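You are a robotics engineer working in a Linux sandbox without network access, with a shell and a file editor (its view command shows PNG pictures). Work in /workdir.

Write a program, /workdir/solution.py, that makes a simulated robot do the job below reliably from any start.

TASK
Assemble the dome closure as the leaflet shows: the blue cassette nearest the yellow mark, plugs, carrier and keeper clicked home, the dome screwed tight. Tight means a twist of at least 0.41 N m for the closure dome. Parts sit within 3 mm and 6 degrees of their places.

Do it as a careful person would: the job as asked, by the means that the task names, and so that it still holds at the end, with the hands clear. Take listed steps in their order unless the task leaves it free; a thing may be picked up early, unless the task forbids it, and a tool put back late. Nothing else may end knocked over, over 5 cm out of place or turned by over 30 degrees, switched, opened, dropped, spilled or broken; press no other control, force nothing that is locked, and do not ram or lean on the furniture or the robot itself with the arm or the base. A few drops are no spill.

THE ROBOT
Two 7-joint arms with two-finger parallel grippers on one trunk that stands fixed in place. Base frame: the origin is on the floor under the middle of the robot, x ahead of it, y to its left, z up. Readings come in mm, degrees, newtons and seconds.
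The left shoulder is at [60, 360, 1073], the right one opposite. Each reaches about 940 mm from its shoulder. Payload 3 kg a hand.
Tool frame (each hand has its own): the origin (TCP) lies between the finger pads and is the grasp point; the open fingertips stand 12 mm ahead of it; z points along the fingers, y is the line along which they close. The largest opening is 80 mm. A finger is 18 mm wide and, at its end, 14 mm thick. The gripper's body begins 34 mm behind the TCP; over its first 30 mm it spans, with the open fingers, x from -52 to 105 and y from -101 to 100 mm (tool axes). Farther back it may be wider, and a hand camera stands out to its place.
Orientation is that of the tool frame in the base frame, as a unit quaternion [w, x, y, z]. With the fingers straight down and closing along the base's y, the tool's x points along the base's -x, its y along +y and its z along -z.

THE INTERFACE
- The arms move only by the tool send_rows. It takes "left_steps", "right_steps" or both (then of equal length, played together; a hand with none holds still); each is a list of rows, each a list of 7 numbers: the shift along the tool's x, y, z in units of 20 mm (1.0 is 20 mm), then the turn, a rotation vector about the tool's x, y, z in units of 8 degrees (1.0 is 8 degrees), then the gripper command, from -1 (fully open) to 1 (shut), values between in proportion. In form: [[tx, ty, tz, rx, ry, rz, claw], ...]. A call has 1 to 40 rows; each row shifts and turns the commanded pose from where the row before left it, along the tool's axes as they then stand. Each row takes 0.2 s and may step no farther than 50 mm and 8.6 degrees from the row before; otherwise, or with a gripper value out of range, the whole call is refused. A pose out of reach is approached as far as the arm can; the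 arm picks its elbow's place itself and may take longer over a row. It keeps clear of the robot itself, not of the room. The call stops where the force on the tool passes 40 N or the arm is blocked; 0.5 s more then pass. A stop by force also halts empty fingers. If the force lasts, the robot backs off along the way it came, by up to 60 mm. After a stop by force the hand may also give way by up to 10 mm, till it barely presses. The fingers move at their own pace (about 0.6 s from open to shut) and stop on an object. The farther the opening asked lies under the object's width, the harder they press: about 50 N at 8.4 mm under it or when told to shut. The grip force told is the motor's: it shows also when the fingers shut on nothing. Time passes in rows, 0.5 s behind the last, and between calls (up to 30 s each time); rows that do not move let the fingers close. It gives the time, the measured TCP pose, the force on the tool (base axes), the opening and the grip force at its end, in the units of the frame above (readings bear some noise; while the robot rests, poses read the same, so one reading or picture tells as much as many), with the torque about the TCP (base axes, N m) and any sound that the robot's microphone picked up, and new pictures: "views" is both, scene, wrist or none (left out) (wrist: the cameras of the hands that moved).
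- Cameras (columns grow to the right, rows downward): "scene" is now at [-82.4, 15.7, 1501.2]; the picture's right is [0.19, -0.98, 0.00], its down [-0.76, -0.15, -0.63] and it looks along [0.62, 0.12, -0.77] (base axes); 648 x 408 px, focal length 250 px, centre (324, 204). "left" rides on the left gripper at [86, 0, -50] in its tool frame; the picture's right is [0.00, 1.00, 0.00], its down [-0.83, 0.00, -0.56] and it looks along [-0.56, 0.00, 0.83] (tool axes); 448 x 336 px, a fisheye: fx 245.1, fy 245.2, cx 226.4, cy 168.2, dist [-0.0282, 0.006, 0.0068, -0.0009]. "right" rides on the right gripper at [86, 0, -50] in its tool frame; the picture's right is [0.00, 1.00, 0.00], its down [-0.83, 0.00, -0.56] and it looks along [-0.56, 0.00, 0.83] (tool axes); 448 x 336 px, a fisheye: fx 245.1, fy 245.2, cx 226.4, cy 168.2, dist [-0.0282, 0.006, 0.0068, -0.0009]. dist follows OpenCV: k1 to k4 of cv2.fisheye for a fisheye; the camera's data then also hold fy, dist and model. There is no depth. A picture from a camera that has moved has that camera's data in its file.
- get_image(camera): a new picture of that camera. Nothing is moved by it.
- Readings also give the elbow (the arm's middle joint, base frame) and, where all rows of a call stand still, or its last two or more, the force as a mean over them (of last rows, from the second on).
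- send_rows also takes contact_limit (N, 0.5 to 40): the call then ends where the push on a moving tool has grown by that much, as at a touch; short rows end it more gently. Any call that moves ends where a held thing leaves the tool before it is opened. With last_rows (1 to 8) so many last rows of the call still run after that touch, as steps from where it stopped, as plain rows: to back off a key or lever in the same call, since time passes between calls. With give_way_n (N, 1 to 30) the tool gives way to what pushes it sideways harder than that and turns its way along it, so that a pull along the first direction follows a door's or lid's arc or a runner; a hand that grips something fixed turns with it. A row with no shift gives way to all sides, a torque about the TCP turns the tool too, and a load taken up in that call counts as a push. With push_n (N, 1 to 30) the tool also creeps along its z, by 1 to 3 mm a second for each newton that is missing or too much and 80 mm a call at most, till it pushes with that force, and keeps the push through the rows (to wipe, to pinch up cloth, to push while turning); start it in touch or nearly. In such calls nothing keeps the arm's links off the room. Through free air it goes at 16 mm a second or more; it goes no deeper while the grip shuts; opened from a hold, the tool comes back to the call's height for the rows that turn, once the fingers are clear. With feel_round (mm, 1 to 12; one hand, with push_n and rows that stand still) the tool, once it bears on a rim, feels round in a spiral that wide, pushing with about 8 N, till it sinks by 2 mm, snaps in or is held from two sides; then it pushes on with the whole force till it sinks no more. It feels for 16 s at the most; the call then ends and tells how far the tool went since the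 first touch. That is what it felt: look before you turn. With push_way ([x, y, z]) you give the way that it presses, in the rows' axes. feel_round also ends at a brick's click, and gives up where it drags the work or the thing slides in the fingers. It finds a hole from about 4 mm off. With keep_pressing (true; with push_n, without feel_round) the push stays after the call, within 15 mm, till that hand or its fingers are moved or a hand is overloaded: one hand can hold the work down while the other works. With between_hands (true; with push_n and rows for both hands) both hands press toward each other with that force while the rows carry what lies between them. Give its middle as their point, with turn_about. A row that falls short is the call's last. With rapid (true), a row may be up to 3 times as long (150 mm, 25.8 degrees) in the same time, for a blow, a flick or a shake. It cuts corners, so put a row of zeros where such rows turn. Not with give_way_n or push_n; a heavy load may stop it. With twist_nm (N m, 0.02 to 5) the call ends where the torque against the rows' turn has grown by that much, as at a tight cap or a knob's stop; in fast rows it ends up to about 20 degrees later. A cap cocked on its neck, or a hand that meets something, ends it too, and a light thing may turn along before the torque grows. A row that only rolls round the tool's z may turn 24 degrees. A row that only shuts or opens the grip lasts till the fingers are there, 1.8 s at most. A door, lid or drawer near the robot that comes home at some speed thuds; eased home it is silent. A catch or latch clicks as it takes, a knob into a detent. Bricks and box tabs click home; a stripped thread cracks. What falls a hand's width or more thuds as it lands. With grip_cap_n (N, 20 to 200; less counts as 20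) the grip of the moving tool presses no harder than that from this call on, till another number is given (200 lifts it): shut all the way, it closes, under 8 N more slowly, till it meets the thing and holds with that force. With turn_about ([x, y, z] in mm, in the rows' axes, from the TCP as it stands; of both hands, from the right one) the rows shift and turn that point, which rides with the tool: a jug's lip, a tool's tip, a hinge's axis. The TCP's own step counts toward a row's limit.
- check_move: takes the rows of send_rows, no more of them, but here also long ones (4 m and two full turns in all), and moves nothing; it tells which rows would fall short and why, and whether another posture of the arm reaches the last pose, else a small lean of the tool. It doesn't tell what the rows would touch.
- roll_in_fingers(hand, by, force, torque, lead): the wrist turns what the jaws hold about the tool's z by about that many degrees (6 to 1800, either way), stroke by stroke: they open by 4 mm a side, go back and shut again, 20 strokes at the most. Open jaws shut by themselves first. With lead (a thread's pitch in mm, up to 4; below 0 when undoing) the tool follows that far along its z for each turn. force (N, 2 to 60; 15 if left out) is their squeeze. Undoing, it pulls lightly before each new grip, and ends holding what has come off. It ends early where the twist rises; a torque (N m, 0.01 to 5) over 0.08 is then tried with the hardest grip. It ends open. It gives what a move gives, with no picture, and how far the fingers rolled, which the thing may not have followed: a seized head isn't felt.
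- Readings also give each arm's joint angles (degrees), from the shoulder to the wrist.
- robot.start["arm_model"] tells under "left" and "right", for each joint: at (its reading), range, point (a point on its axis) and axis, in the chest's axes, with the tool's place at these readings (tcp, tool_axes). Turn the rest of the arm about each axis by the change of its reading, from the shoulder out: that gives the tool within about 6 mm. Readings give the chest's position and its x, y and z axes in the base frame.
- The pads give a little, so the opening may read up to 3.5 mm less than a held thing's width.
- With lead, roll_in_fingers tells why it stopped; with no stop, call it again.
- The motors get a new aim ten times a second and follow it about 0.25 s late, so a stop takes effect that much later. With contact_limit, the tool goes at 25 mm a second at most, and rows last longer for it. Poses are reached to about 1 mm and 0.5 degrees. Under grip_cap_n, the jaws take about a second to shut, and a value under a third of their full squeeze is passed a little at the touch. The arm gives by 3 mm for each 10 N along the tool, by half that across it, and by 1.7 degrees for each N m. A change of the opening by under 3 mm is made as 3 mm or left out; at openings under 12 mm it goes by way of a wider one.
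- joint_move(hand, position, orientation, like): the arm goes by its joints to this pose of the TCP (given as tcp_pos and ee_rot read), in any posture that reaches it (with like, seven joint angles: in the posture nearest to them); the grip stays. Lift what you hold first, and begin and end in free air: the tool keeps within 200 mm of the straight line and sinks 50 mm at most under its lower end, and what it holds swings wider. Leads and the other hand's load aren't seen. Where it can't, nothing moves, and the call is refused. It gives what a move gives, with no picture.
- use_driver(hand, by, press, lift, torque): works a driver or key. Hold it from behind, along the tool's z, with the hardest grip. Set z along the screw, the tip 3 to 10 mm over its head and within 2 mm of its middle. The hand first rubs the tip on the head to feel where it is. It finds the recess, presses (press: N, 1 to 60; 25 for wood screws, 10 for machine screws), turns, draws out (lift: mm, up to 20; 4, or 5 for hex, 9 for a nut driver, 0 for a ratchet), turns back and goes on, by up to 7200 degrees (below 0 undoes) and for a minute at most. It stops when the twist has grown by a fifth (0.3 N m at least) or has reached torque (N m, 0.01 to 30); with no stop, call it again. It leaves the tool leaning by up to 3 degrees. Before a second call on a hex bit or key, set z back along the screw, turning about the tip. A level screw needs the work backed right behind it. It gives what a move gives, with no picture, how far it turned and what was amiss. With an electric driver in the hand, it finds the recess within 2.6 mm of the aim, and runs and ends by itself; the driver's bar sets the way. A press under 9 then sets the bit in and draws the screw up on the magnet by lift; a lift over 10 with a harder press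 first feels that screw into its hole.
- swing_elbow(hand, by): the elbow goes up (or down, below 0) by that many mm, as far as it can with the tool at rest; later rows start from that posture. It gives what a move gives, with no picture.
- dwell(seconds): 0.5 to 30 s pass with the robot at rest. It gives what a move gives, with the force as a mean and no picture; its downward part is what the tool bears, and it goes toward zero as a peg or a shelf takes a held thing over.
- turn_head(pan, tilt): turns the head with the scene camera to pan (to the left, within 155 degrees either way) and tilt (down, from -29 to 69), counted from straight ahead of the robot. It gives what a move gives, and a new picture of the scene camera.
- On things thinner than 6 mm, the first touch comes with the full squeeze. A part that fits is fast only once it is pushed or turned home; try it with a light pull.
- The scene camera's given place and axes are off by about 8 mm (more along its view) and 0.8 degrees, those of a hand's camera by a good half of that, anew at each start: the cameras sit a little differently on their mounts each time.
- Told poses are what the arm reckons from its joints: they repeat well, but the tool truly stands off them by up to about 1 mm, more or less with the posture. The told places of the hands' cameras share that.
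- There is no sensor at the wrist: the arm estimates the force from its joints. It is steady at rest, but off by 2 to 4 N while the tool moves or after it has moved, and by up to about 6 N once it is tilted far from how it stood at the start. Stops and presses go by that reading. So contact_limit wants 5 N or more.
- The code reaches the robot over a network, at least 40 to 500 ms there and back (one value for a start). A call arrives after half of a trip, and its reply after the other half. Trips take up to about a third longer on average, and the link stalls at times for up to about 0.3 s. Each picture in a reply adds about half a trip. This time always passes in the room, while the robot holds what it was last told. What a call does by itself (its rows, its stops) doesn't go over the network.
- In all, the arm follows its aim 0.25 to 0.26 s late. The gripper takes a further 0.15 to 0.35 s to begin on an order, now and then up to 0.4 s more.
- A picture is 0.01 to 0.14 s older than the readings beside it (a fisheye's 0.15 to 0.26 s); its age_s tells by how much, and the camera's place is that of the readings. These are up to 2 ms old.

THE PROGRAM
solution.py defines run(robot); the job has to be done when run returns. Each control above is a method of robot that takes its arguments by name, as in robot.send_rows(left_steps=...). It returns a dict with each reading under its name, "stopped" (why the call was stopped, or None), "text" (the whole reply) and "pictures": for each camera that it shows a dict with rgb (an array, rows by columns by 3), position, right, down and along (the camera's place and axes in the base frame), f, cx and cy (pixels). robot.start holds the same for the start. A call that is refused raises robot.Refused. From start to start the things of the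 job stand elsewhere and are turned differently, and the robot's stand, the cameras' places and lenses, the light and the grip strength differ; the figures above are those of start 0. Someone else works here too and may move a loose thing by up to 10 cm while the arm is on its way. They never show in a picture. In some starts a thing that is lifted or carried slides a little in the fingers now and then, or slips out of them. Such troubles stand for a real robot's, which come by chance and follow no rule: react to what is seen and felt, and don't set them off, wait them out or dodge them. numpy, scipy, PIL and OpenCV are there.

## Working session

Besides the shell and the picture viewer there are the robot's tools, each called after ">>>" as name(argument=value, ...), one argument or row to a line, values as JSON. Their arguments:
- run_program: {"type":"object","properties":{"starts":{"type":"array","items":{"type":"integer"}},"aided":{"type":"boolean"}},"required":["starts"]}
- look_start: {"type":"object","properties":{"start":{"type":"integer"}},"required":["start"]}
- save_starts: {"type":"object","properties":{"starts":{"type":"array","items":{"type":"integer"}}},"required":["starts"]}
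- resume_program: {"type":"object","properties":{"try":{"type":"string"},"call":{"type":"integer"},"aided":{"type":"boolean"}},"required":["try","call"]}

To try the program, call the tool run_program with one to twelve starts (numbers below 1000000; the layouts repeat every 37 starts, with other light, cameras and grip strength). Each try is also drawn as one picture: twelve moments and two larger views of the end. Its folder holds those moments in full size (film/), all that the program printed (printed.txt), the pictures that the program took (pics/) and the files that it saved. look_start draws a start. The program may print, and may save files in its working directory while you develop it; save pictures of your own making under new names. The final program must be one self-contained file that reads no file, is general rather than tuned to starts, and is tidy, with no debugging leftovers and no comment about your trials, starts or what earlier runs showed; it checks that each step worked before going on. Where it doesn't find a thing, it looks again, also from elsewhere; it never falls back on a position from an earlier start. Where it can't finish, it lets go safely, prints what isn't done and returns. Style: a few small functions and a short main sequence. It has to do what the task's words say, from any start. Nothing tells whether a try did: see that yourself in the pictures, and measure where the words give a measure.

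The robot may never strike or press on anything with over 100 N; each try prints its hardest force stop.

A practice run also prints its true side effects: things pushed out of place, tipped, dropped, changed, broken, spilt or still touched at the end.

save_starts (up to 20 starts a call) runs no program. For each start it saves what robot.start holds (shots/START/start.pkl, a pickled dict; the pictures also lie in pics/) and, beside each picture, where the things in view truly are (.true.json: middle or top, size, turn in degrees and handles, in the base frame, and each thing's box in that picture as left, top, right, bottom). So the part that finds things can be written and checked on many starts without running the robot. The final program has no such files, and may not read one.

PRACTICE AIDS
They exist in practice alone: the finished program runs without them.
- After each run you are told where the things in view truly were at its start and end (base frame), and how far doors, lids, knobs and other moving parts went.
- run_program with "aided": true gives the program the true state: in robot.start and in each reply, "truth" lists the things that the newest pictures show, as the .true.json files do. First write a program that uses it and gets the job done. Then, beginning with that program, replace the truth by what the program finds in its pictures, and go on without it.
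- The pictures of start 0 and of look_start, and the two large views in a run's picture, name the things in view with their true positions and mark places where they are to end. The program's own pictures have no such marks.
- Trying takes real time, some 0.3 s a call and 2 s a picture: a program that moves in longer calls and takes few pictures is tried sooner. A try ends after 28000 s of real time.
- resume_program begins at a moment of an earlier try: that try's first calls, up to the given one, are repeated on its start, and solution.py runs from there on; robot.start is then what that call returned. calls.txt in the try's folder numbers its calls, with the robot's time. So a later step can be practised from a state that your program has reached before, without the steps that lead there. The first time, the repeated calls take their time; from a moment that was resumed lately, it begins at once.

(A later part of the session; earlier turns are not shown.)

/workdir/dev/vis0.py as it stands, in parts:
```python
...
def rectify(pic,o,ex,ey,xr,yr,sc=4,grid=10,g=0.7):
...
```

View /tmp/a.png

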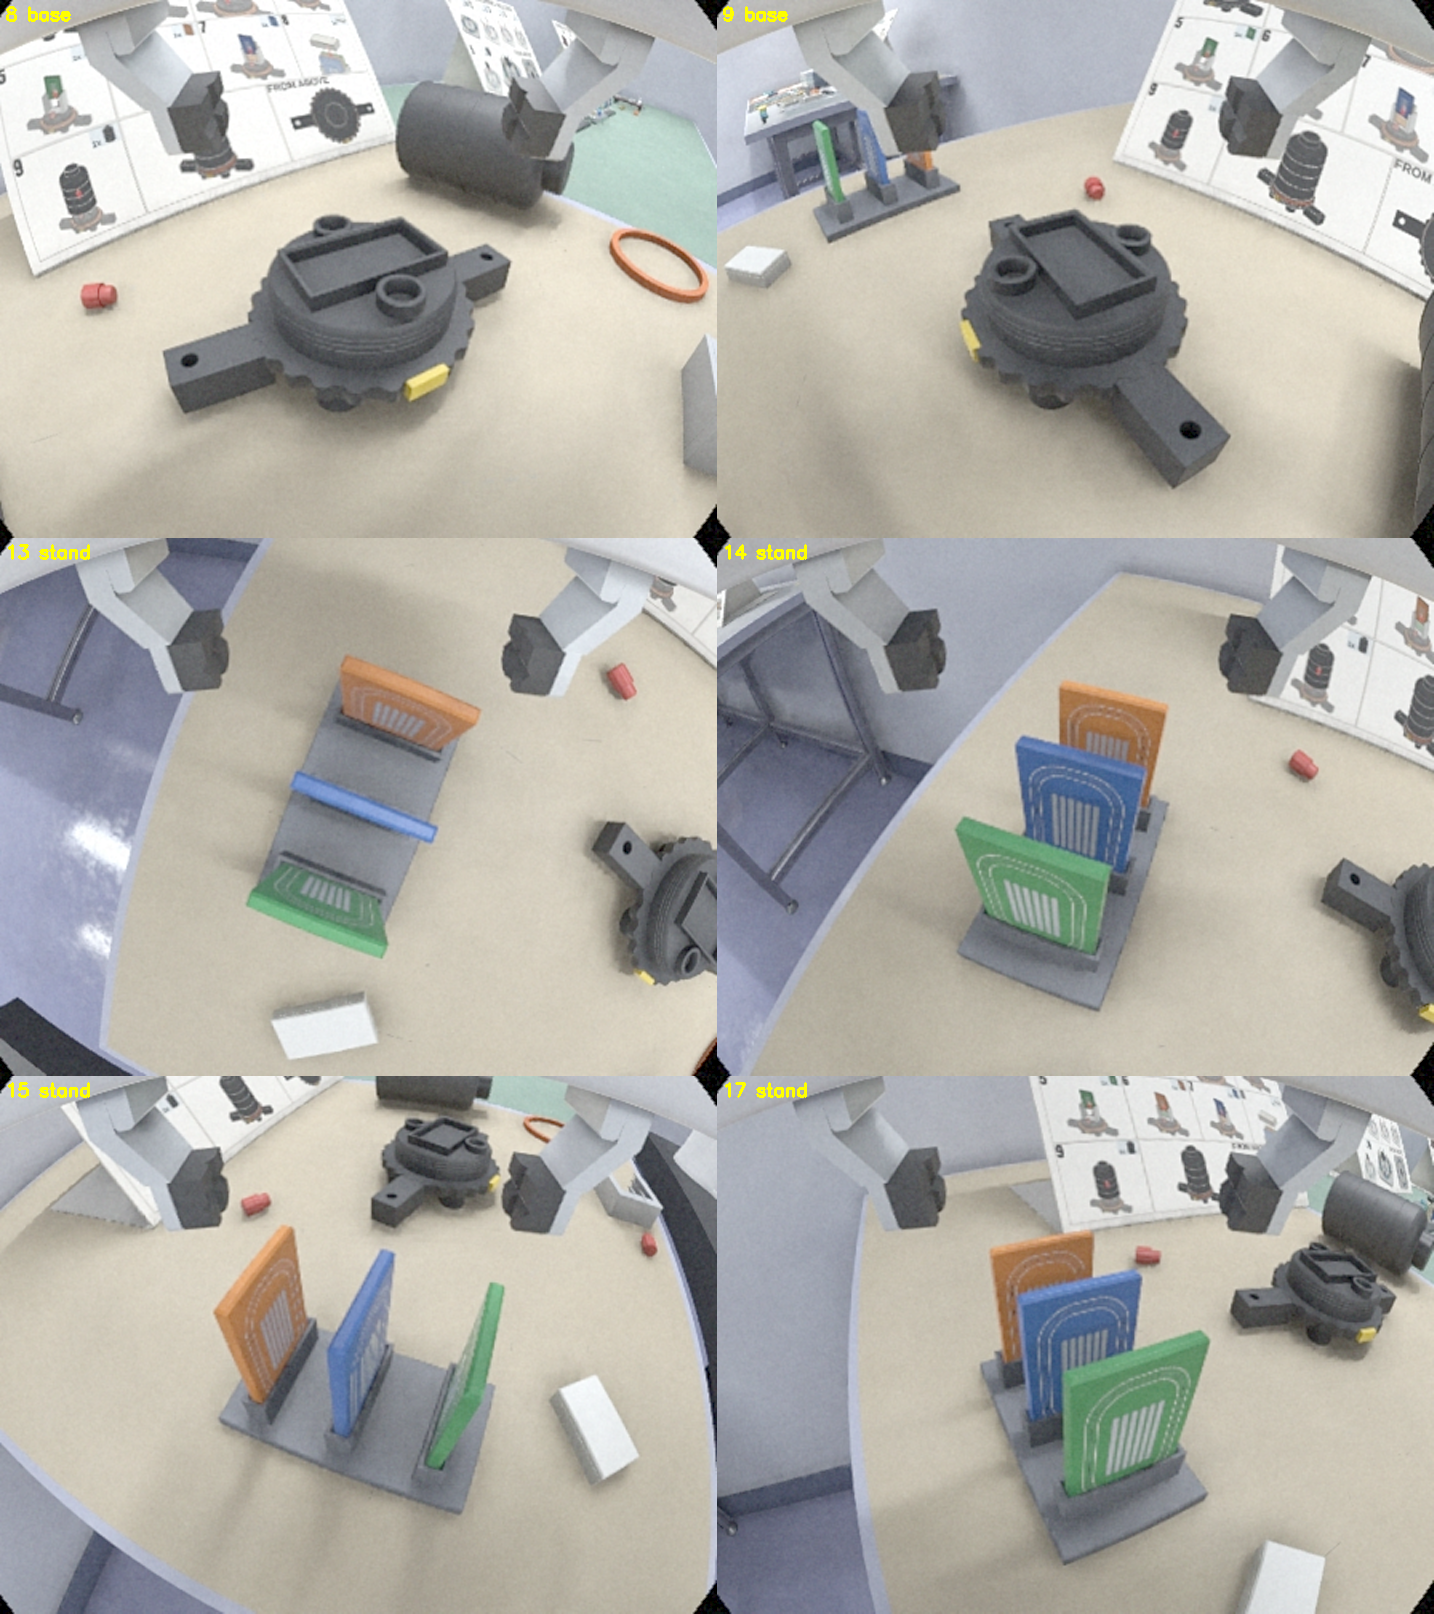

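```bash
cd /workdir/dev; cat > p10_geom.py <<'E'
# ---------------------------------------------------------------- geometry
# Lengths are in mm, angles in degrees; a pose is a 4 x 4 matrix.

TABLE = 740.0
UP = np.array([0.0, 0.0, 1.0])
inv = np.linalg.inv


def unit(v):
    v = np.asarray(v, float)
    return v / np.maximum(np.linalg.norm(v, axis=-1, keepdims=True), 1e-9)


def shift(x=0.0, y=0.0, z=0.0):
    pose = np.eye(4)
    pose[:3, 3] = x, y, z
    return pose


def turn(x=0.0, y=0.0, z=0.0):
    pose = np.eye(4)
    pose[:3, :3] = cv2.Rodrigues(np.radians([float(x), float(y), float(z)]))[0]
    return pose


def nudge(six):
    return shift(*six[:3]) @ turn(*six[3:6])


def turn_between(a, b):
    """Rotation vector that takes pose a to pose b, in a's axes."""
    return Rotation.from_matrix(a[:3, :3].T @ b[:3, :3]).as_rotvec(degrees=True)


def apply(pose, points):
    return np.asarray(points, float) @ pose[:3, :3].T + pose[:3, 3]


def box(x0, x1, y0, y1, z0, z1, solid=True, seen=True):
    low, high = np.array([x0, y0, z0], float), np.array([x1, y1, z1], float)
    return Block(False, (low + high) / 2, np.abs(high - low) / 2, solid, seen)


def cyl(r, z0, z1, x=0.0, y=0.0, solid=True, seen=True):
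    return Block(True, np.array([x, y, (z0 + z1) / 2]), np.array([r, r, (z1 - z0) / 2]), solid, seen)


Block = namedtuple("Block", "round mid half solid seen")


class Shape:
    """Boxes and upright cylinders, added or cut away in turn; 'seen' ones give edges to match."""

    def __init__(self, *blocks):
        self.blocks = blocks
        low = np.min([b.mid - b.half for b in blocks], axis=0)
        high = np.max([b.mid + b.half for b in blocks], axis=0)
        self.mid, self.half = (low + high) / 2, (high - low) / 2
        self.step = float(np.clip(self.half.max() / 18, 1.0, 2.5))

    def distance(self, points):
        result = np.full(points.shape[:-1], 1e6)
        for b in self.blocks:
            d = np.abs(points - b.mid)
            if b.round:
                parts = [np.hypot(d[..., 0], d[..., 1]) - b.half[0], d[..., 2] - b.half[2]]
            else:
                parts = [d[..., i] - b.half[i] for i in range(3)]
            d = np.sqrt(sum(np.maximum(p, 0) ** 2 for p in parts)) + np.minimum(reduce(np.maximum, parts), 0)
            result = np.minimum(result, d) if b.solid else np.maximum(result, -d)
        return result

    def _spread(self, length):
        n = max(int(length / self.step), 1)
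        return (np.arange(n) + 0.5) / n * 2 - 1

    @cached_property
    def creases(self):
        """Points on the sharp outer edges, and the edges' directions there."""
        points, ways = [], []
        for b in (b for b in self.blocks if b.seen):
            if b.round:
                for end, a in product((-1, 1), np.pi * self._spread(2 * np.pi * b.half[0])):
                    points.append(b.mid + b.half * [np.cos(a), np.sin(a), end])
                    ways.append([-np.sin(a), np.cos(a), 0])
                continue
            for axis, s, t in product(range(3), (-1, 1), (-1, 1)):
                for u in self._spread(2 * b.half[axis]):
                    points.append(b.mid + b.half * np.roll([u, s, t], axis))
                    ways.append(np.eye(3)[axis])
        points, ways = np.array(points), np.array(ways)
        a = unit(np.cross(ways, UP) + np.abs(ways[:, 2:]) * [1, 0, 0])
        b = np.cross(ways, a)
        filled = sum(self.distance(points + 0.2 * (s * a + t * b)) < 0 for s, t in product((-1, 1), repeat=2))
        return points[filled == 1], ways[filled == 1]

    def outline(self, eye):
        """The creases, and the cylinders' flanks as seen from the eye."""
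        points, ways = map(list, self.creases)
        for b in (b for b in self.blocks if b.round and b.solid and b.seen):
            d = eye[:2] - b.mid[:2]
            if np.hypot(*d) > 1.05 * b.half[0]:
                for side, u in product((-1, 1), self._spread(2 * b.half[2])):
                    a = np.arctan2(d[1], d[0]) + side * np.arccos(b.half[0] / np.hypot(*d))
                    points.append(b.mid + b.half * [np.cos(a), np.sin(a), u])
                    ways.append(UP)
        return np.array(points), np.array(ways)

    def crossed(self, starts, ways, reach):
        """Whether each ray passes through the shape within its reach."""
        ways = np.where(np.abs(ways) < 1e-9, 1e-9, ways)
        a, b = (self.mid - self.half - starts) / ways, (self.mid + self.half - starts) / ways
        enter = np.maximum(np.minimum(a, b).max(1), 0)
        leave = np.minimum(np.maximum(a, b).min(1), reach)
        hit = enter < leave
        depth = enter[hit, None] + (leave - enter)[hit, None] * np.linspace(0.02, 1, 40) ** 1.6
        hit[hit] = (self.distance(starts[hit, None] + depth[..., None] * ways[hit, None]) < -0.12).any(1)
        return hit
E
cat > p00_head.py <<'E'
"""Assembles the dome closure: ring, plugs, carrier, cassettes, keeper, dome."""
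from collections import namedtuple
from functools import cached_property, reduce
from itertools import product

import cv2
import numpy as np
from scipy.spatial.transform import Rotation


E
cat > meas.py <<'E'
# offline bundle adjustment of part dimensions
exec(open('/workdir/dev/p00_head.py').read()); exec(open('/workdir/dev/p10_geom.py').read())
import pickle
def tcp(state,h):
    q=state[h+'_ee_rot']; T=shift(*state[h+'_tcp_pos']); T[:3,:3]=Rotation.from_quat([*q[1:],q[0]]).as_matrix(); return T
def campose(pic):
    T=shift(*pic['position']); T[:3,:3]=Rotation.from_matrix(np.array([pic['right'],pic['down'],pic['along']]).T).as_matrix(); return T
def proj(pic,c):
    r=np.hypot(c[...,0],c[...,1]); th=np.arctan2(r,c[...,2]); k=pic['dist']
    s=th*(1+k[0]*th**2+k[1]*th**4+k[2]*th**6+k[3]*th**8)/np.maximum(r,1e-9)
    return np.stack([pic['cx']+pic['f']*c[...,0]*s,pic['cy']+pic['fy']*c[...,1]*s],-1)
def fingers(w):
    return Shape(*[b for s in (-1,1) for b in (box(-11,11,s*(w/2-1.5),s*(w/2+16),-12,13.5),box(-13,13,s*(w/2+4),s*(w/2+30),-40,-9))],box(-24,24,-105,105,-110,-32))
def match(pic,uv,n,reach):
    if 'sm' not in pic: pic['sm']=cv2.GaussianBlur(pic['rgb'].astype(np.float32),(0,0),0.7)
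    ks=np.arange(-reach*2.5-1,reach*2.5+1.01,0.5)
    t=n[:,::-1]*[1,-1]; prof=0
    for o in (-1,0,1):
        m=(uv[:,None]+ks[None,:,None]*n[:,None]+o*t[:,None]).astype(np.float32)
        prof=prof+cv2.remap(pic['sm'],m[...,0],m[...,1],cv2.INTER_CUBIC,borderMode=cv2.BORDER_REPLICATE)/3
    d=prof[:,2:]-prof[:,:-2]; g=np.linalg.norm(d,axis=2); ks=ks[1:-1]
    pk=(g[:,1:-1]>=g[:,2:])&(g[:,1:-1]>g[:,:-2])
    s=g[:,1:-1]/(g[:,1:-1]+15)*pk*np.exp(-0.5*(ks[1:-1]/reach)**2)
    i=s.argmax(1)+1; r=np.arange(len(uv)); a,b,c=g[r,i-1],g[r,i],g[r,i+1]
    off=ks[i]+0.5*np.clip(0.5*(a-c)/np.minimum(a-2*b+c,-1e-6),-.5,.5)
    return off,(b**2/(b**2+12**2))*(s.max(1)>0),d[r,i].sum(1)/np.maximum(b,1e-6)/1.732
def owner(shape,P):
    best=np.full(len(P),1e9); K=np.zeros(len(P),int)
    for k,b in enumerate(shape.blocks):
        if not b.seen: continue
        u=np.abs(P-b.mid)
        if b.round: e=np.abs(np.hypot(u[:,0],u[:,1])-b.half[0])+np.maximum(u[:,2]-b.half[2],0)
        else: e=np.sort(np.abs(u-b.half),1)[:,:2].sum(1)+np.maximum(u-b.half,0).sum(1)
        K[e<best-1e-6]=k; best=np.minimum(best,e)
    M=np.array([b.mid for b in shape.blocks]); H=np.array([b.half for b in shape.blocks])
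    return K,(P-M[K])/H[K]
class BA:
    def __init__(s): s.v={}; s.p={}; s.sg={}; s.obs=[]
    def par(s,name,val,sig):
        val=np.atleast_1d(np.array(val,float)); s.v[name]=val.copy(); s.p[name]=val.copy(); s.sg[name]=np.broadcast_to(np.array(sig,float),val.shape).copy()
    def add(s,pic,build,place,deps,block=None): s.obs.append(dict(pic=pic,build=build,place=place,deps=deps,block=block))
    def run(s,reaches,fixed=()):
        names=[n for n in s.v if n not in fixed]; off={}; N=0
        for n in names: off[n]=N; N+=len(s.v[n])
        for reach in reaches:
            cache={}
            for o in s.obs:
                if o['build'] not in cache: cache[o['build']]=o['build'](s.v)
                sh=cache[o['build']]; T=o['place'](s.v); eye=inv(T)[:3,3]
                P,W=sh.outline(eye); ray=eye-P; dist=np.linalg.norm(ray,axis=1); ray/=dist[:,None]
                ok=~sh.crossed(P,ray,dist)
                for bs,bT in (o['block'](s.v) if o['block'] else []):
                    M=inv(bT)@T; ok&=~bs.crossed(apply(M,P),ray@M[:3,:3].T,dist-25)
                uv=proj(o['pic'],apply(T,P)); t=proj(o['pic'],apply(T,P+0.1*W))-uv
                ok&=(uv>4).all(1)&(uv<[443,331]).all(1)&(np.hypot(*(uv-[224,168]).T)<240)
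                P,uv,t=P[ok],uv[ok],unit(t[ok]); n=t[:,::-1]*[-1,1]
                if len(P)==0: o['n']=None; continue
                d,w,pol=match(o['pic'],uv,n,reach)
                o['K'],o['U']=owner(sh,P); o.update(n=n,tg=uv+d[:,None]*n,w=w,pol=pol,uv=uv)
            def res(o,v,sh=None):
                sh=sh or o['build'](v)
                M=np.array([b.mid for b in sh.blocks]); H=np.array([b.half for b in sh.blocks])
                r=((proj(o['pic'],apply(o['place'](v),M[o['K']]+o['U']*H[o['K']]))-o['tg'])*o['n']).sum(1)
                for d in o['deps']:
                    if d.startswith('bias'): r=r+v[d][0]*o['pol']
                return r
            Js=[]
            for o in s.obs:
                if o['n'] is None: continue
                r=res(o,s.v); J=np.zeros((len(r),N))
                for nme in o['deps']:
                    if nme in fixed: continue
                    for i in range(len(s.v[nme])):
                        s.v[nme][i]+=1e-3; J[:,off[nme]+i]=(res(o,s.v)-r)/1e-3; s.v[nme][i]-=1e-3
                Js.append((o,r,J))
            x=np.zeros(N); pr=np.concatenate([s.v[n]-s.p[n] for n in names]); sg=np.concatenate([s.sg[n] for n in names])
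            for it in range(6):
                A=np.diag(1/sg**2); b=-pr/sg**2
                for o,r,J in Js:
                    e=r+J@x; w=o['w']/(1+(e/(0.45*reach))**2)**2/(0.8*max(reach,1))**2
                    A=A+J.T@(J*w[:,None]); b=b-J.T@(w*r); o['e']=e
                x=np.linalg.solve(A,b)
            for n in names: s.v[n]+=x[off[n]:off[n]+len(s.v[n])]
            sd=np.sqrt(np.diag(np.linalg.inv(A))); s.sd={n:sd[off[n]:off[n]+len(s.v[n])] for n in names}
    def draw(s,o,sc=3,g=0.6,pad=12):
        lo=np.maximum(o['uv'].min(0)-pad,0).astype(int); hi=(o['uv'].max(0)+pad).astype(int)
        im=o['pic']['rgb'][lo[1]:hi[1],lo[0]:hi[0],::-1]
        im=(255*(cv2.resize(im,None,fx=sc,fy=sc,interpolation=cv2.INTER_CUBIC)/255.)**g).astype(np.uint8)
        for p,e,w in zip(o['uv'],o['e'],o['w']):
            q=(p-lo+0.5)*sc-0.5
            cv2.circle(im,(int(round(q[0])),int(round(q[1]))),1,(0,255,0) if abs(e)<0.6 and w>.2 else (0,0,255) if w>.2 else (255,128,0),-1)
        return im
def tile(ims,W=1500,path='/tmp/a.png'):
    rows=[[]]
    for im in ims:
        if rows[-1] and sum(i.shape[1] for i in rows[-1])+im.shape[1]>W: rows.append([])
        rows[-1].append(im)
    W=max(sum(i.shape[1] for i in r) for r in rows); out=[]
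    for r in rows:
        H=max(i.shape[0] for i in r); R=np.hstack([np.pad(i,((0,H-i.shape[0]),(0,0),(0,0))) for i in r]); out.append(np.pad(R,((0,0),(0,W-R.shape[1]),(0,0))))
    cv2.imwrite(path,np.vstack(out))
E
cat > m1.py <<'E'
from meas import *
np.set_printoptions(precision=2,suppress=True,linewidth=200)
ba=BA()
def lugs(v):
    hw,z0,z1,hx,hr=v['lug']
    return Shape(box(55,93,-hw,hw,z0,z1),box(-93,-55,-hw,hw,z0,z1),cyl(hr,z1-12,z1,hx,solid=False),cyl(hr,z1-12,z1,-hx,solid=False),cyl(55.5,10,32,seen=False),cyl(43,10,52,seen=False),box(-56,56,-hw,hw,z0,z1,seen=False))
ba.par('lug',[11,10,28,82,4],3)
for s in (4,32):
    L=pickle.load(open(f'../runs/007_start{s}/log.pkl','rb'))
    t=[t for t in L[4]['truth'] if t['name']=='closure base'][0]
    ba.par(f'B{s}',[*t['centre'][:2],t['yaw']],[.4,.4,.4])
    for i,l in enumerate(L):
        c=f"cam{s}{l['hand']}"
        if c not in ba.v:
            ba.par(c,np.zeros(6),[4,4,4,.5,.5,.5]); print(c,(inv(tcp(l['state'],l['hand']))@campose(l['pic']))[:3].round(3).tolist(),l['pic']['f'],l['pic']['cx'],l['pic']['cy'],l['pic']['dist'])
        if l['tag']!='base': continue
        f=f'fk{s}_{i}'; ba.par(f,np.zeros(6),[.5,.5,.5,.07,.07,.07])
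        T=tcp(l['state'],l['hand']); M=inv(T)@campose(l['pic'])
        ba.add(l['pic'],lugs,lambda v,T=T,M=M,c=c,f=f,s=s:inv(T@nudge(v[f])@M@nudge(v[c]))@shift(*v[f'B{s}'][:2],740)@turn(z=v[f'B{s}'][2]),['lug',c,f,f'B{s}'],lambda v,M=M,c=c:[(fingers(80),inv(M@nudge(v[c])))])
ba.run([10,8,6,4,3],fixed=[n for n in ba.v if n.startswith('fk')])
ba.run([3,2,1.5,1,1])
for n in ba.v:
    if not n.startswith('fk'): print(n,ba.v[n],ba.sd[n])
print(np.std([ba.v[n] for n in ba.v if n.startswith('fk')],axis=0))
pickle.dump(ba.v,open('m1.pkl','wb'))
tile([ba.draw(ba.obs[i],2) for i in (0,4,13,22,30,33)])
E
time python3 m1.py
```

```text
cam4left [[-0.001, -0.827, -0.563, 86.2], [1.0, -0.001, 0.0, -0.4], [-0.001, -0.563, 0.827, -50.6]] 245.1 226.4 168.2 [-0.03  0.01  0.01 -0.  ]
cam4right [[-0.0, -0.826, -0.563, 85.7], [1.0, -0.001, 0.001, -0.772], [-0.002, -0.563, 0.826, -50.327]] 245.1 226.4 168.2 [-0.03  0.01  0.01 -0.  ]
cam32left [[0.0, -0.827, -0.562, 86.0], [1.0, 0.0, 0.0, -0.028], [0.0, -0.562, 0.827, -50.9]] 245.1 226.4 168.2 [-0.03  0.01  0.01 -0.  ]
cam32right [[-0.0, -0.827, -0.562, 85.204], [1.0, -0.0, -0.0, 0.296], [0.0, -0.562, 0.827, -50.761]] 245.1 226.4 168.2 [-0.03  0.01  0.01 -0.  ]
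lug [10.94  4.07 23.51 80.41  2.42] [0.02 0.3  0.28 0.44 0.31]
B4 [ 499.85  -16.13 -106.01] [0.13 0.13 0.17]
cam4left [ 3.05  0.42 -0.99  0.02  0.1  -0.3 ] [0.52 0.5  0.31 0.13 0.15 0.16]
cam4right [-4.63 -2.    6.02 -0.1   0.01  0.08] [0.52 0.49 0.31 0.13 0.16 0.16]
B32 [469.58  46.16  14.45] [0.13 0.13 0.17]
cam32left [ 1.55 -0.92 -5.28  0.04 -0.1   0.51] [0.52 0.49 0.31 0.13 0.14 0.15]
cam32right [-2.63 -1.23 -2.44 -0.81 -0.2  -0.04] [0.51 0.48 0.31 0.13 0.14 0.15]
[0.22 0.24 0.18 0.01 0.01 0.01]
real	0m6.523s
user	0m6.003s
sys	0m0.250s
```

View /tmp/a.png

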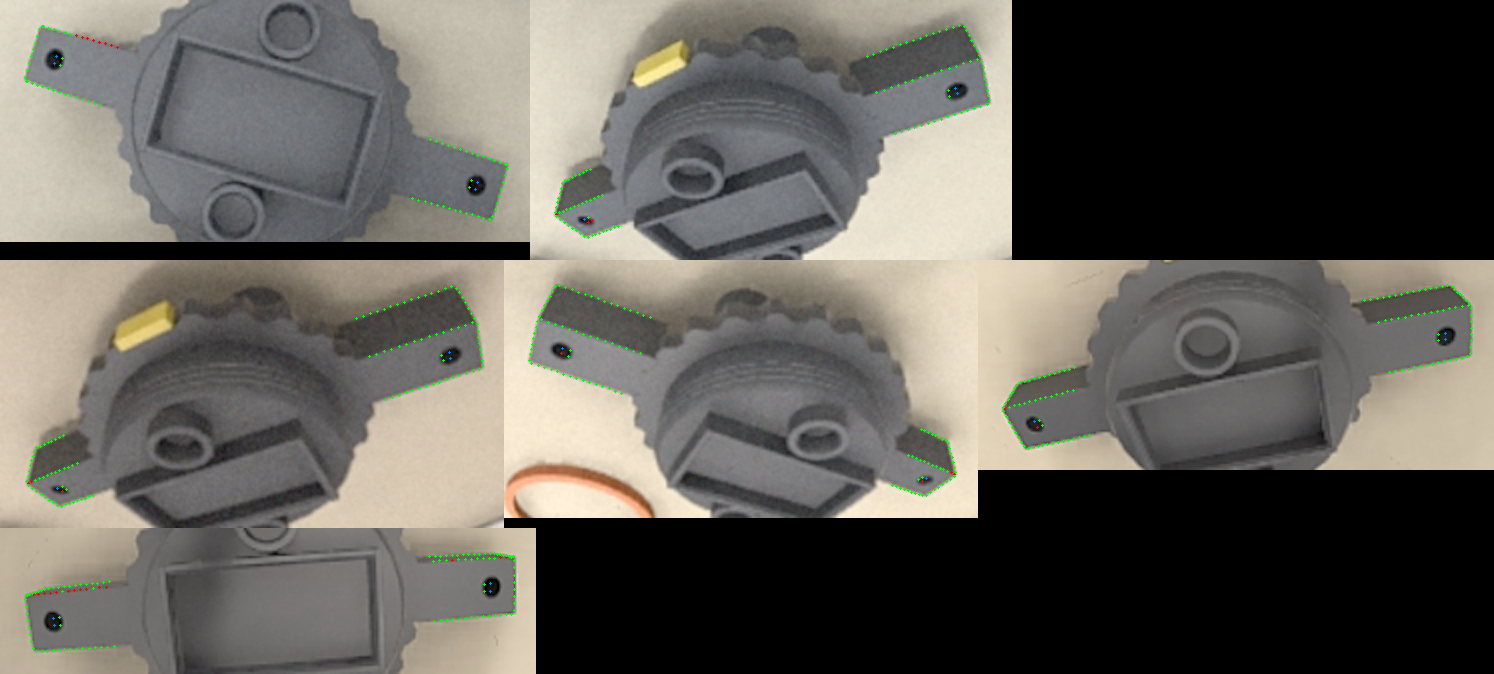

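```bash
cd /workdir/dev; cat > m2.py <<'E'
from meas import *
import vis0
np.set_printoptions(precision=2,suppress=True,linewidth=200)
v=pickle.load(open('m1.pkl','rb'))
Ls={s:pickle.load(open(f'../runs/007_start{s}/log.pkl','rb')) for s in (4,32)}
for h in ('left','right'):
    M=np.array([(inv(tcp(l['state'],h))@campose(l['pic']))[:3,3] for l in Ls[4] if l['hand']==h]); print(M.mean(0),M.std(0))
def cal(s,i):
    l=Ls[s][i]; h=l['hand']; T=tcp(l['state'],h); M=inv(T)@campose(l['pic'])
    C=T@nudge(v.get(f'fk{s}_{i}',np.zeros(6)))@M@nudge(v[f'cam{s}{h}'])
    p=dict(l['pic']); p.update(position=C[:3,3],right=C[:3,0],down=C[:3,1],along=C[:3,2]); return p
def tr(s,i,name,k=0):
    t=[t for t in Ls[s][i]['truth'] if name in t['name']][k]; return np.array(t['centre']),turn(z=t['yaw'])[:3,:3]
if __name__=='__main__':
    s=32; B=np.array([*v['B32'][:2],740]); R=turn(z=v['B32'][2])[:3,:3]
    ims=[vis0.rectify(cal(s,i),B+[0,0,z],R[:,0],R[:,1],(-62,62),(-58,58),4,g=0.5) for i,z in [(4,52),(6,52),(4,24)]]
    ims+=[vis0.rectify(cal(s,i),B,turn(z=a)[:3,1],UP,(-62,62),(-30,80),4,g=0.5) for i,a in [(8,-45),(9,45)]]
    c,R=tr(s,44,'dome'); print(c,R)
    ims+=[vis0.rectify(cal(s,44),c,R[:,1],R[:,0],(-85,85),(-58,58),3,g=0.5)]
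    c,R=tr(s,18,'carrier')
    ims+=[vis0.rectify(cal(s,18),c+[0,0,15],R[:,0],R[:,1],(-40,40),(-42,42),5,g=0.8)]
    ims+=[vis0.rectify(cal(s,i),c+R[:,0]*x,R[:,1],UP,(-42,42),(-22,22),6,g=0.8) for i,x in [(20,21),(21,-21)]]
    c,R=tr(4,38,'plug',1); print(c)
    ims+=[vis0.rectify(cal(4,38),c,R[:,0],R[:,1],(-20,20),(-20,20),8,g=0.8)]
    c,R=tr(s,41,'ring')
    ims+=[vis0.rectify(cal(s,41),c+[0,0,4],R[:,0],R[:,1],(-55,55),(-55,55),3,g=0.8)]
    tile(ims,1560)
E
python3 m2.py
```

```text
[ 86.24  -0.16 -50.8 ] [0.21 0.27 0.2 ]
[ 85.83  -0.44 -50.37] [0.55 0.48 0.25]
[ 643. -272.  787.] [[-0.54  0.84  0.  ]
 [-0.84 -0.54 -0.  ]
 [-0.    0.    1.  ]]Traceback (most recent call last):
  File "/workdir/dev/m2.py", line 23, in <module>
    c,R=tr(4,38,'plug',1); print(c)
        ~~^^^^^^^^^^^^^^^
  File "/workdir/dev/m2.py", line 13, in tr
    t=[t for t in Ls[s][i]['truth'] if name in t['name']][k]; return np.array(t['centre']),turn(z=t['yaw'])[:3,:3]
      ~~~~~~~~~~~~~~~~~~~~~~~~~~~~~~~~~~~~~~~~~~~~~~~~~~~^^^
IndexError: list index out of range
```

View /tmp/a.png

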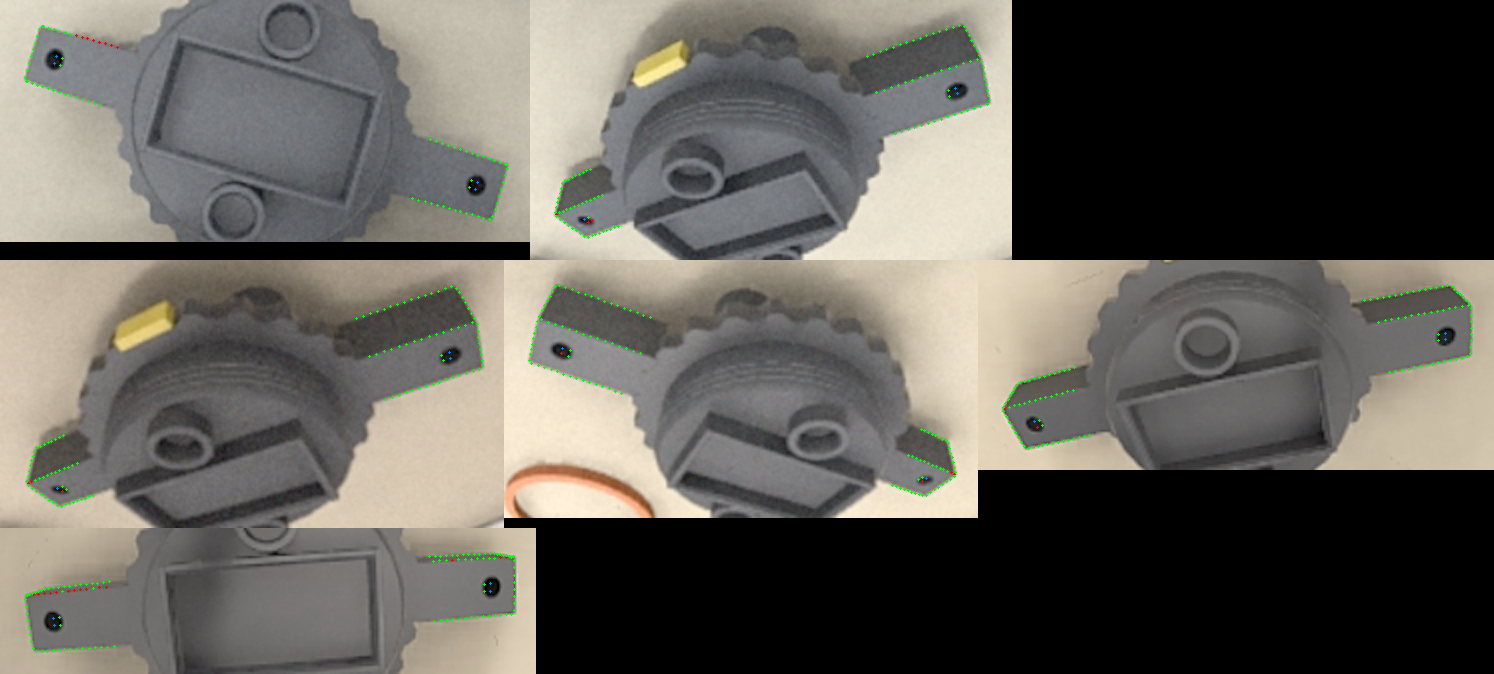

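```bash
cd /workdir/dev; sed -i "s/tr(4,38,'plug',1)/tr(4,38,'plug',-1)/" m2.py; python3 m2.py
```

```text
[ 86.24  -0.16 -50.8 ] [0.21 0.27 0.2 ]
[ 85.83  -0.44 -50.37] [0.55 0.48 0.25]
[ 643. -272.  787.] [[-0.54  0.84  0.  ]
 [-0.84 -0.54 -0.  ]
 [-0.    0.    1.  ]]
[288. -18. 748.]
```

View /tmp/a.png

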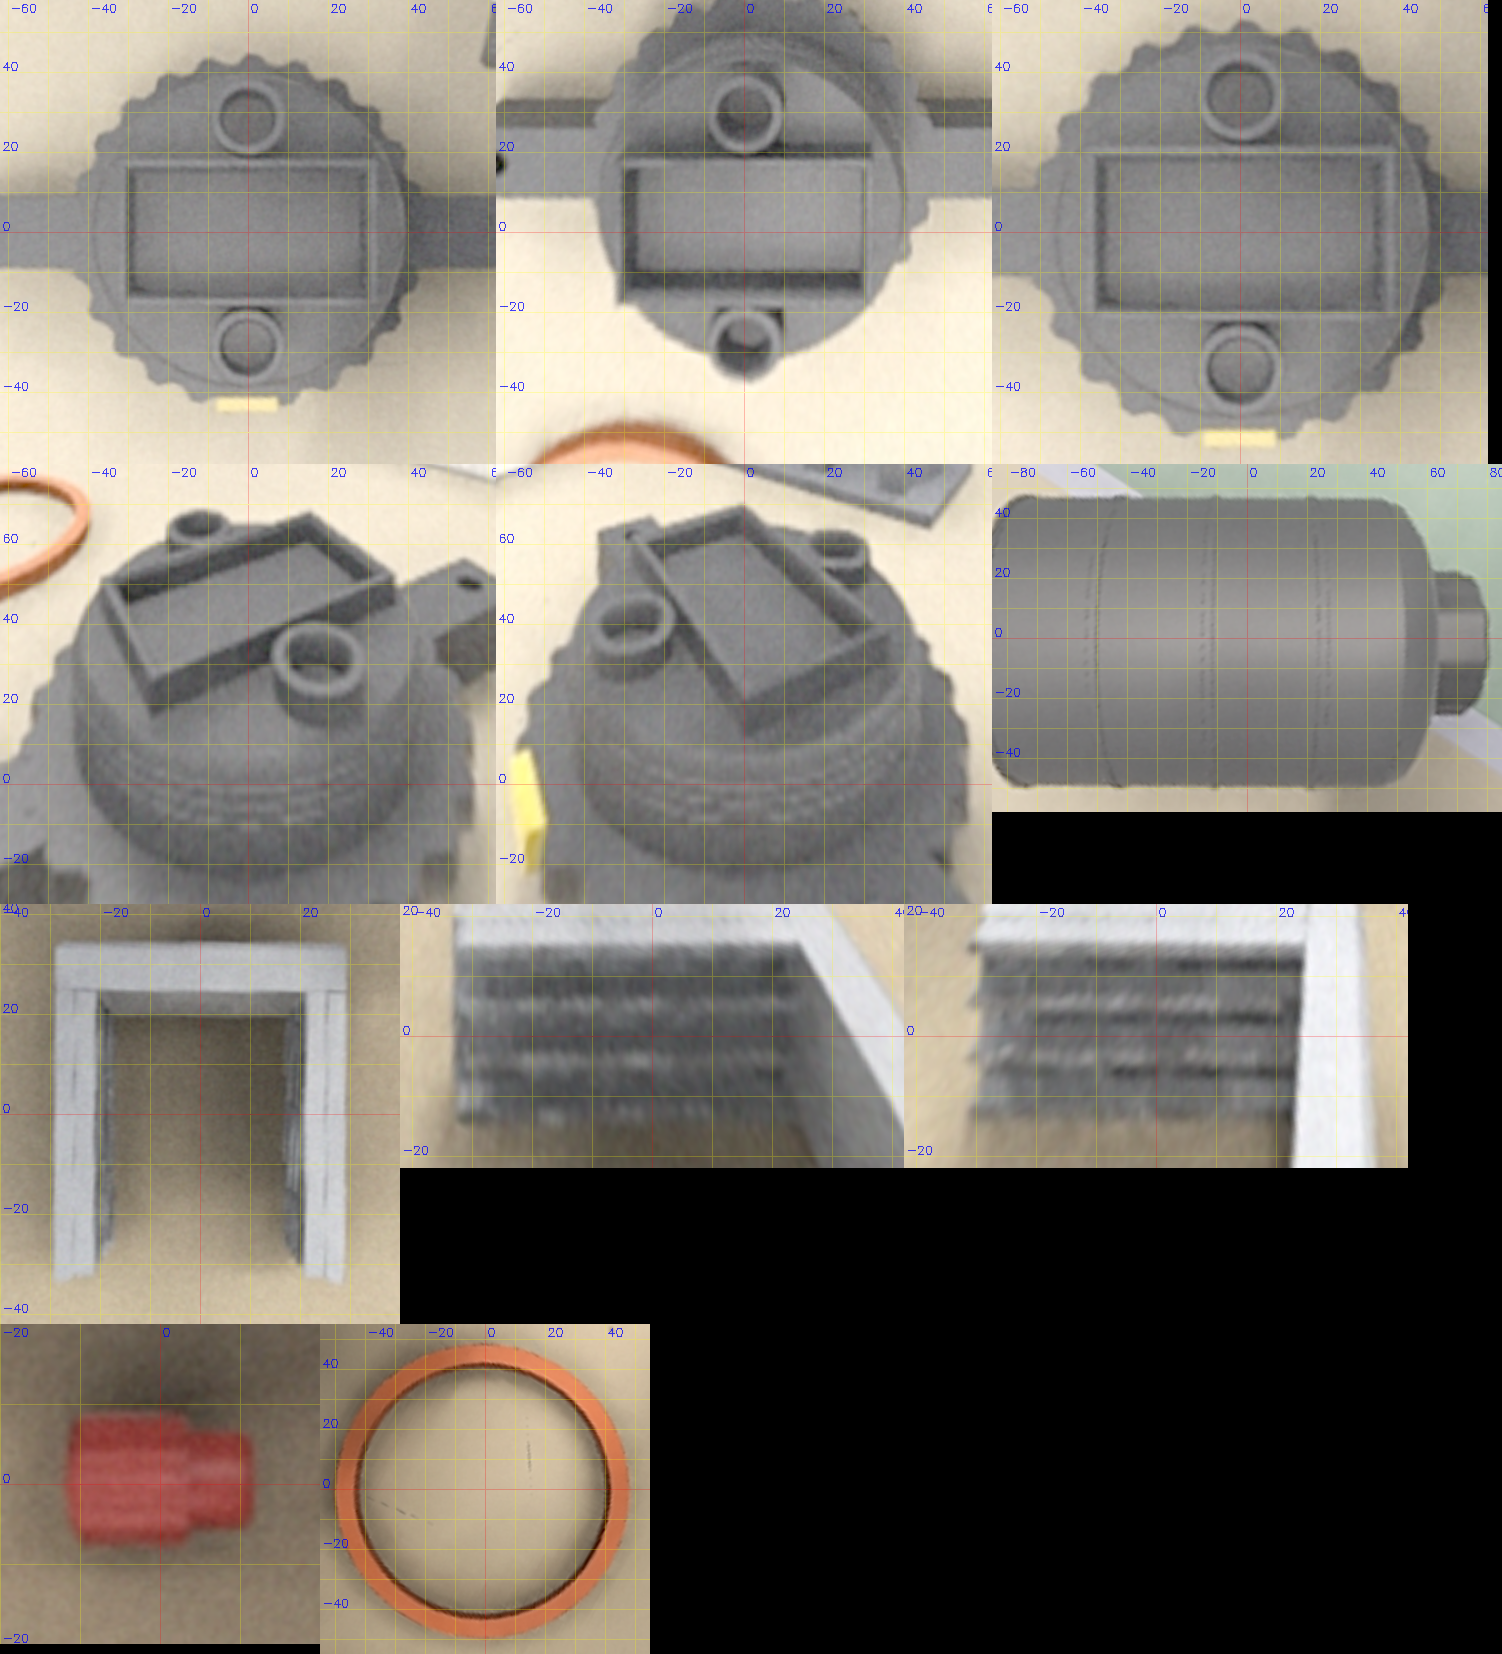

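```bash
cd /workdir/dev; cat > m3.py <<'E'
from meas import *
import sys
np.set_printoptions(precision=2,suppress=True,linewidth=200)
FIXM=len(sys.argv)>1
v0=pickle.load(open('m1.pkl','rb'))
ba=BA()
def base(v):
    hw,z0,z1,hx,hr=v['lug']; nr,nz,sx,sy,ix,iy,sz,py,pr,pi,pz,fz=v['base']
    return Shape(box(53,93,-hw,hw,z0,z1),box(-93,-53,-hw,hw,z0,z1),cyl(hr,z1-12,z1,hx,solid=False),cyl(hr,z1-12,z1,-hx,solid=False),
      cyl(53,16,z1,seen=False),box(-56,56,-hw,hw,z0,z1,seen=False),cyl(nr,z1,nz),box(-sx,sx,-sy,sy,nz,sz),box(-ix,ix,-iy,iy,fz,sz,solid=False),
      *[b for s in(-1,1) for b in (cyl(pr,nz,pz,y=s*py),cyl(pi,nz,pz,y=s*py,solid=False))])
def plug(v):
    r1,r2,h1,h2=v['plug']; return Shape(cyl(r2,-11,h1),cyl(r1,h1,h2))
def carrier(v):
    w,t,iw,b,h,h2,gw=v['carrier']; return Shape(box(-w,w,-t,t,-34,h),box(-iw,iw,-t,t,b,h,solid=False))
def keeper(v):
    a,b,h=v['keeper']; return Shape(box(-a,a,-b,b,0,h))
def ring(v):
    a,b,h=v['ring']; return Shape(cyl(a,0,h),cyl(b,0,h,solid=False))
def dome(v):
    r,h,ri,kr,kz,top=v['dome']; return Shape(cyl(r,-72,h),cyl(r+.01,h-3,h+1,seen=False),cyl(41,h,h+11,seen=False),cyl(30,h,kz,seen=False),cyl(kr,kz,top),cyl(ri,-72,30,solid=False))
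def cass(v):
    a,b,z0,h=v['cass']; return Shape(box(-a,a,-b,b,z0,h))
def stand(v):
    a,b,h,c,d,h2=v['stand']; return Shape(box(-a,a,-b,b,0,h),*[box(-c,c,y-d,y+d,h,h2) for y in (-42,0,42)])
ba.par('lug',[11,4,24,81.5,3.5],1); ba.par('base',[41,44,32,18,29.7,15.7,52,28.5,9.5,7,52,44],1.5)
ba.par('plug',[8,6,-3,11],1); ba.par('carrier',[29,15,21,-24,34,34,25],1); ba.par('keeper',[28,15.5,14],1); ba.par('ring',[49,43,8],1)
ba.par('dome',[47,42,43,23,58,72],2); ba.par('cass',[24.5,3,8,88],1); ba.par('stand',[36,64,8,29,7,26],2)
Ls={}
for s in (4,32):
    L=Ls[s]=pickle.load(open(f'../runs/007_start{s}/log.pkl','rb'))
    ba.par(f'B{s}',v0[f'B{s}'],[.4,.4,.4]); ba.par(f'bias{s}left',0,1); ba.par(f'bias{s}right',0,1)
    for i,l in enumerate(L):
        h=l['hand']; c=f"cam{s}{h}"
        if c not in ba.v: ba.par(c,v0[c],[4,4,4,.5,.5,.5])
        if l['tag']=='fing': continue
        f=f'fk{s}_{i}'; ba.par(f,np.zeros(6),[.5,.5,.5,.07,.07,.07])
        T=tcp(l['state'],h); M=inv(T)@campose(l['pic'])
        if FIXM:
            Ms=np.array([inv(tcp(k['state'],h))@campose(k['pic']) for k in L if k['hand']==h]).mean(0); M=Ms; M[:3,:3]=Rotation.from_matrix(M[:3,:3]).as_matrix()
        cam=lambda v,T=T,M=M,c=c,f=f:inv(T@nudge(v[f])@M@nudge(v[c]))
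        fb=lambda v,M=M,c=c:[(fingers(80),inv(M@nudge(v[c])))]
        def thing(name,build,dims,rest,extra=None,sig=[.5,.5,.01,.01,.01,.5],pick=0):
            ts=[t for t in l['truth'] if name in t['name']]
            if not ts: return
            t=min(ts,key=lambda t:np.linalg.norm(t['centre']-T[:3,3])); key=f"{name}{s}_{t['centre'][0]//5}"
            if key not in ba.v: ba.par(key,np.zeros(6),sig)
            P0=shift(*t['centre'][:2],740)@turn(z=t['yaw'])
            pl=lambda v,cam=cam:cam(v)@P0@rest[0]@nudge(v[key])@rest[1]
            ba.add(l['pic'],build,pl,[dims,c,f,key,f'bias{s}{h}'],(lambda v,fb=fb,cam=cam:fb(v)+extra(v,cam)) if extra else fb); ba.obs[-1]['tag']=(s,name)
            return P0
        I=np.eye(4)
        if l['tag']=='base':
            ba.add(l['pic'],base,lambda v,cam=cam,s=s:cam(v)@shift(*v[f'B{s}'][:2],740)@turn(z=v[f'B{s}'][2]),['lug','base',c,f,f'B{s}',f'bias{s}{h}'],fb); ba.obs[-1]['tag']=(s,'base')
        if l['tag']=='plug': thing('plug',plug,'plug',(shift(z=8),turn(y=-90)))
        if l['tag']=='carrier': thing('carrier',carrier,'carrier',(shift(z=15),turn(x=90)))
        if l['tag']=='keeper': thing('keeper',keeper,'keeper',(I,I))
        if l['tag']=='ring': thing('ring',ring,'ring',(I,I))
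        if l['tag']=='dome': thing('dome',dome,'dome',(shift(z=47),turn(x=-90)),sig=[.5,.5,.5,.3,.01,.5])
        if l['tag']=='stand':
            t=[t for t in l['truth'] if 'stand' in t['name']][0]; P0=shift(*t['centre'][:2],740)@turn(z=t['yaw'])
            oth=lambda v,cam,P0=P0:[(Shape(*[box(-24,24,y-2.6,y+2.6,8,87.5) for y in(-42,0,42)]),cam(v)@P0)]
            thing('stand',stand,'stand',(I,I),oth)
            for col in ('green','blue','orange'): thing(col,cass,'cass',(I,I),lambda v,cam,P0=P0,oth=oth:oth(v,cam)+[(stand(v),cam(v)@P0)],sig=[.5,.5,.01,.5,.2,.5])
ba.run([3,2.5,2,1.5,1,1,.8])
for n in ba.v:
    if not n.startswith('fk'): print(n,ba.v[n])
print(np.std([ba.v[n] for n in ba.v if n.startswith('fk')],axis=0))
if not FIXM: pickle.dump(ba.v,open('m3.pkl','wb'))
ims=[]
for name,ks,sc in [('base',(1,4),2.6),('carrier',(0,1),2.5),('plug',(0,1),6),('keeper',(1,),3),('dome',(0,2,3),1.8),('stand',(1,),2.5),('blue',(2,),2.5)]:
    os_=[o for o in ba.obs if o['tag']==(4,name) and o['n'] is not None]; ims+=[ba.draw(os_[k],sc) for k in ks]
tile(ims)
E
python3 m3.py x | tail -1; time python3 m3.py
```

```text
[0.19 0.19 0.16 0.01 0.01 0.01]
lug [10.95  3.84 23.3  82.18  3.84]
base [39.93 44.06 32.26 18.23 30.54 16.51 51.78 29.02  9.24  7.16 50.98 44.  ]
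plug [ 7.84  5.9  -3.35  9.97]
carrier [ 29.02  14.88  21.06 -24.47  33.59  34.    25.  ]
keeper [27.97 15.48 12.66]
ring [49.37 43.16  6.78]
dome [46.9  42.   46.97 21.84 58.   71.81]
cass [24.42  2.95  8.   86.67]
stand [36.07 64.08  6.99 28.18  6.44 25.83]
B4 [ 499.77  -16.22 -105.96]
bias4left [-0.01]
bias4right [-0.05]
cam4left [ 3.67  0.18 -0.8  -0.01 -0.05 -0.38]
stand4_98.0 [ 0.01 -0.18  0.   -0.    0.   -0.09]
green4_89.0 [ 0.23 -0.33  0.   -0.03  0.04 -0.1 ]
blue4_98.0 [ 0.07 -0.15 -0.    0.07  0.02 -0.08]
orange4_106.0 [-0.2  -0.13  0.    0.01  0.04 -0.13]
carrier4_60.0 [-0.3  -0.25  0.    0.   -0.   -0.22]
cam4right [-4.75 -1.87  6.2  -0.    0.03  0.03]
keeper4_72.0 [-0.25 -0.14  0.   -0.   -0.   -0.35]
plug4_57.0 [ 0.09  0.27 -0.   -0.    0.    0.04]
ring4_74.0 [ 0.67 -0.21  0.    0.    0.    0.  ]
dome4_109.0 [-0.32 -0.44 -0.34 -0.05 -0.    0.06]
B32 [469.59  46.15  14.44]
bias32left [-0.05]
bias32right [0.01]
cam32left [ 1.39 -0.97 -5.03  0.08 -0.06  0.53]
stand32_112.0 [-0.4  -0.26  0.   -0.    0.   -0.03]
green32_104.0 [-0.74  0.04  0.   -0.09 -0.05  0.03]
blue32_112.0 [-0.26 -0.2  -0.    0.06 -0.04 -0.06]
orange32_120.0 [-0.08  0.17  0.   -0.06 -0.01 -0.  ]
carrier32_69.0 [-0.09  0.28  0.    0.   -0.   -0.35]
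cam32right [-2.63 -1.27 -2.27 -0.78 -0.22 -0.03]
keeper32_59.0 [-0.19 -0.13  0.   -0.    0.   -0.37]
plug32_70.0 [-0.05 -0.38 -0.   -0.   -0.    0.  ]
ring32_91.0 [-0.73 -0.18  0.   -0.   -0.   -0.  ]
dome32_128.0 [-0.71  0.31  0.11  0.    0.    0.24]
[0.23 0.24 0.16 0.01 0.01 0.01]
real	0m22.449s
user	0m36.732s
sys	0m0.637s
```

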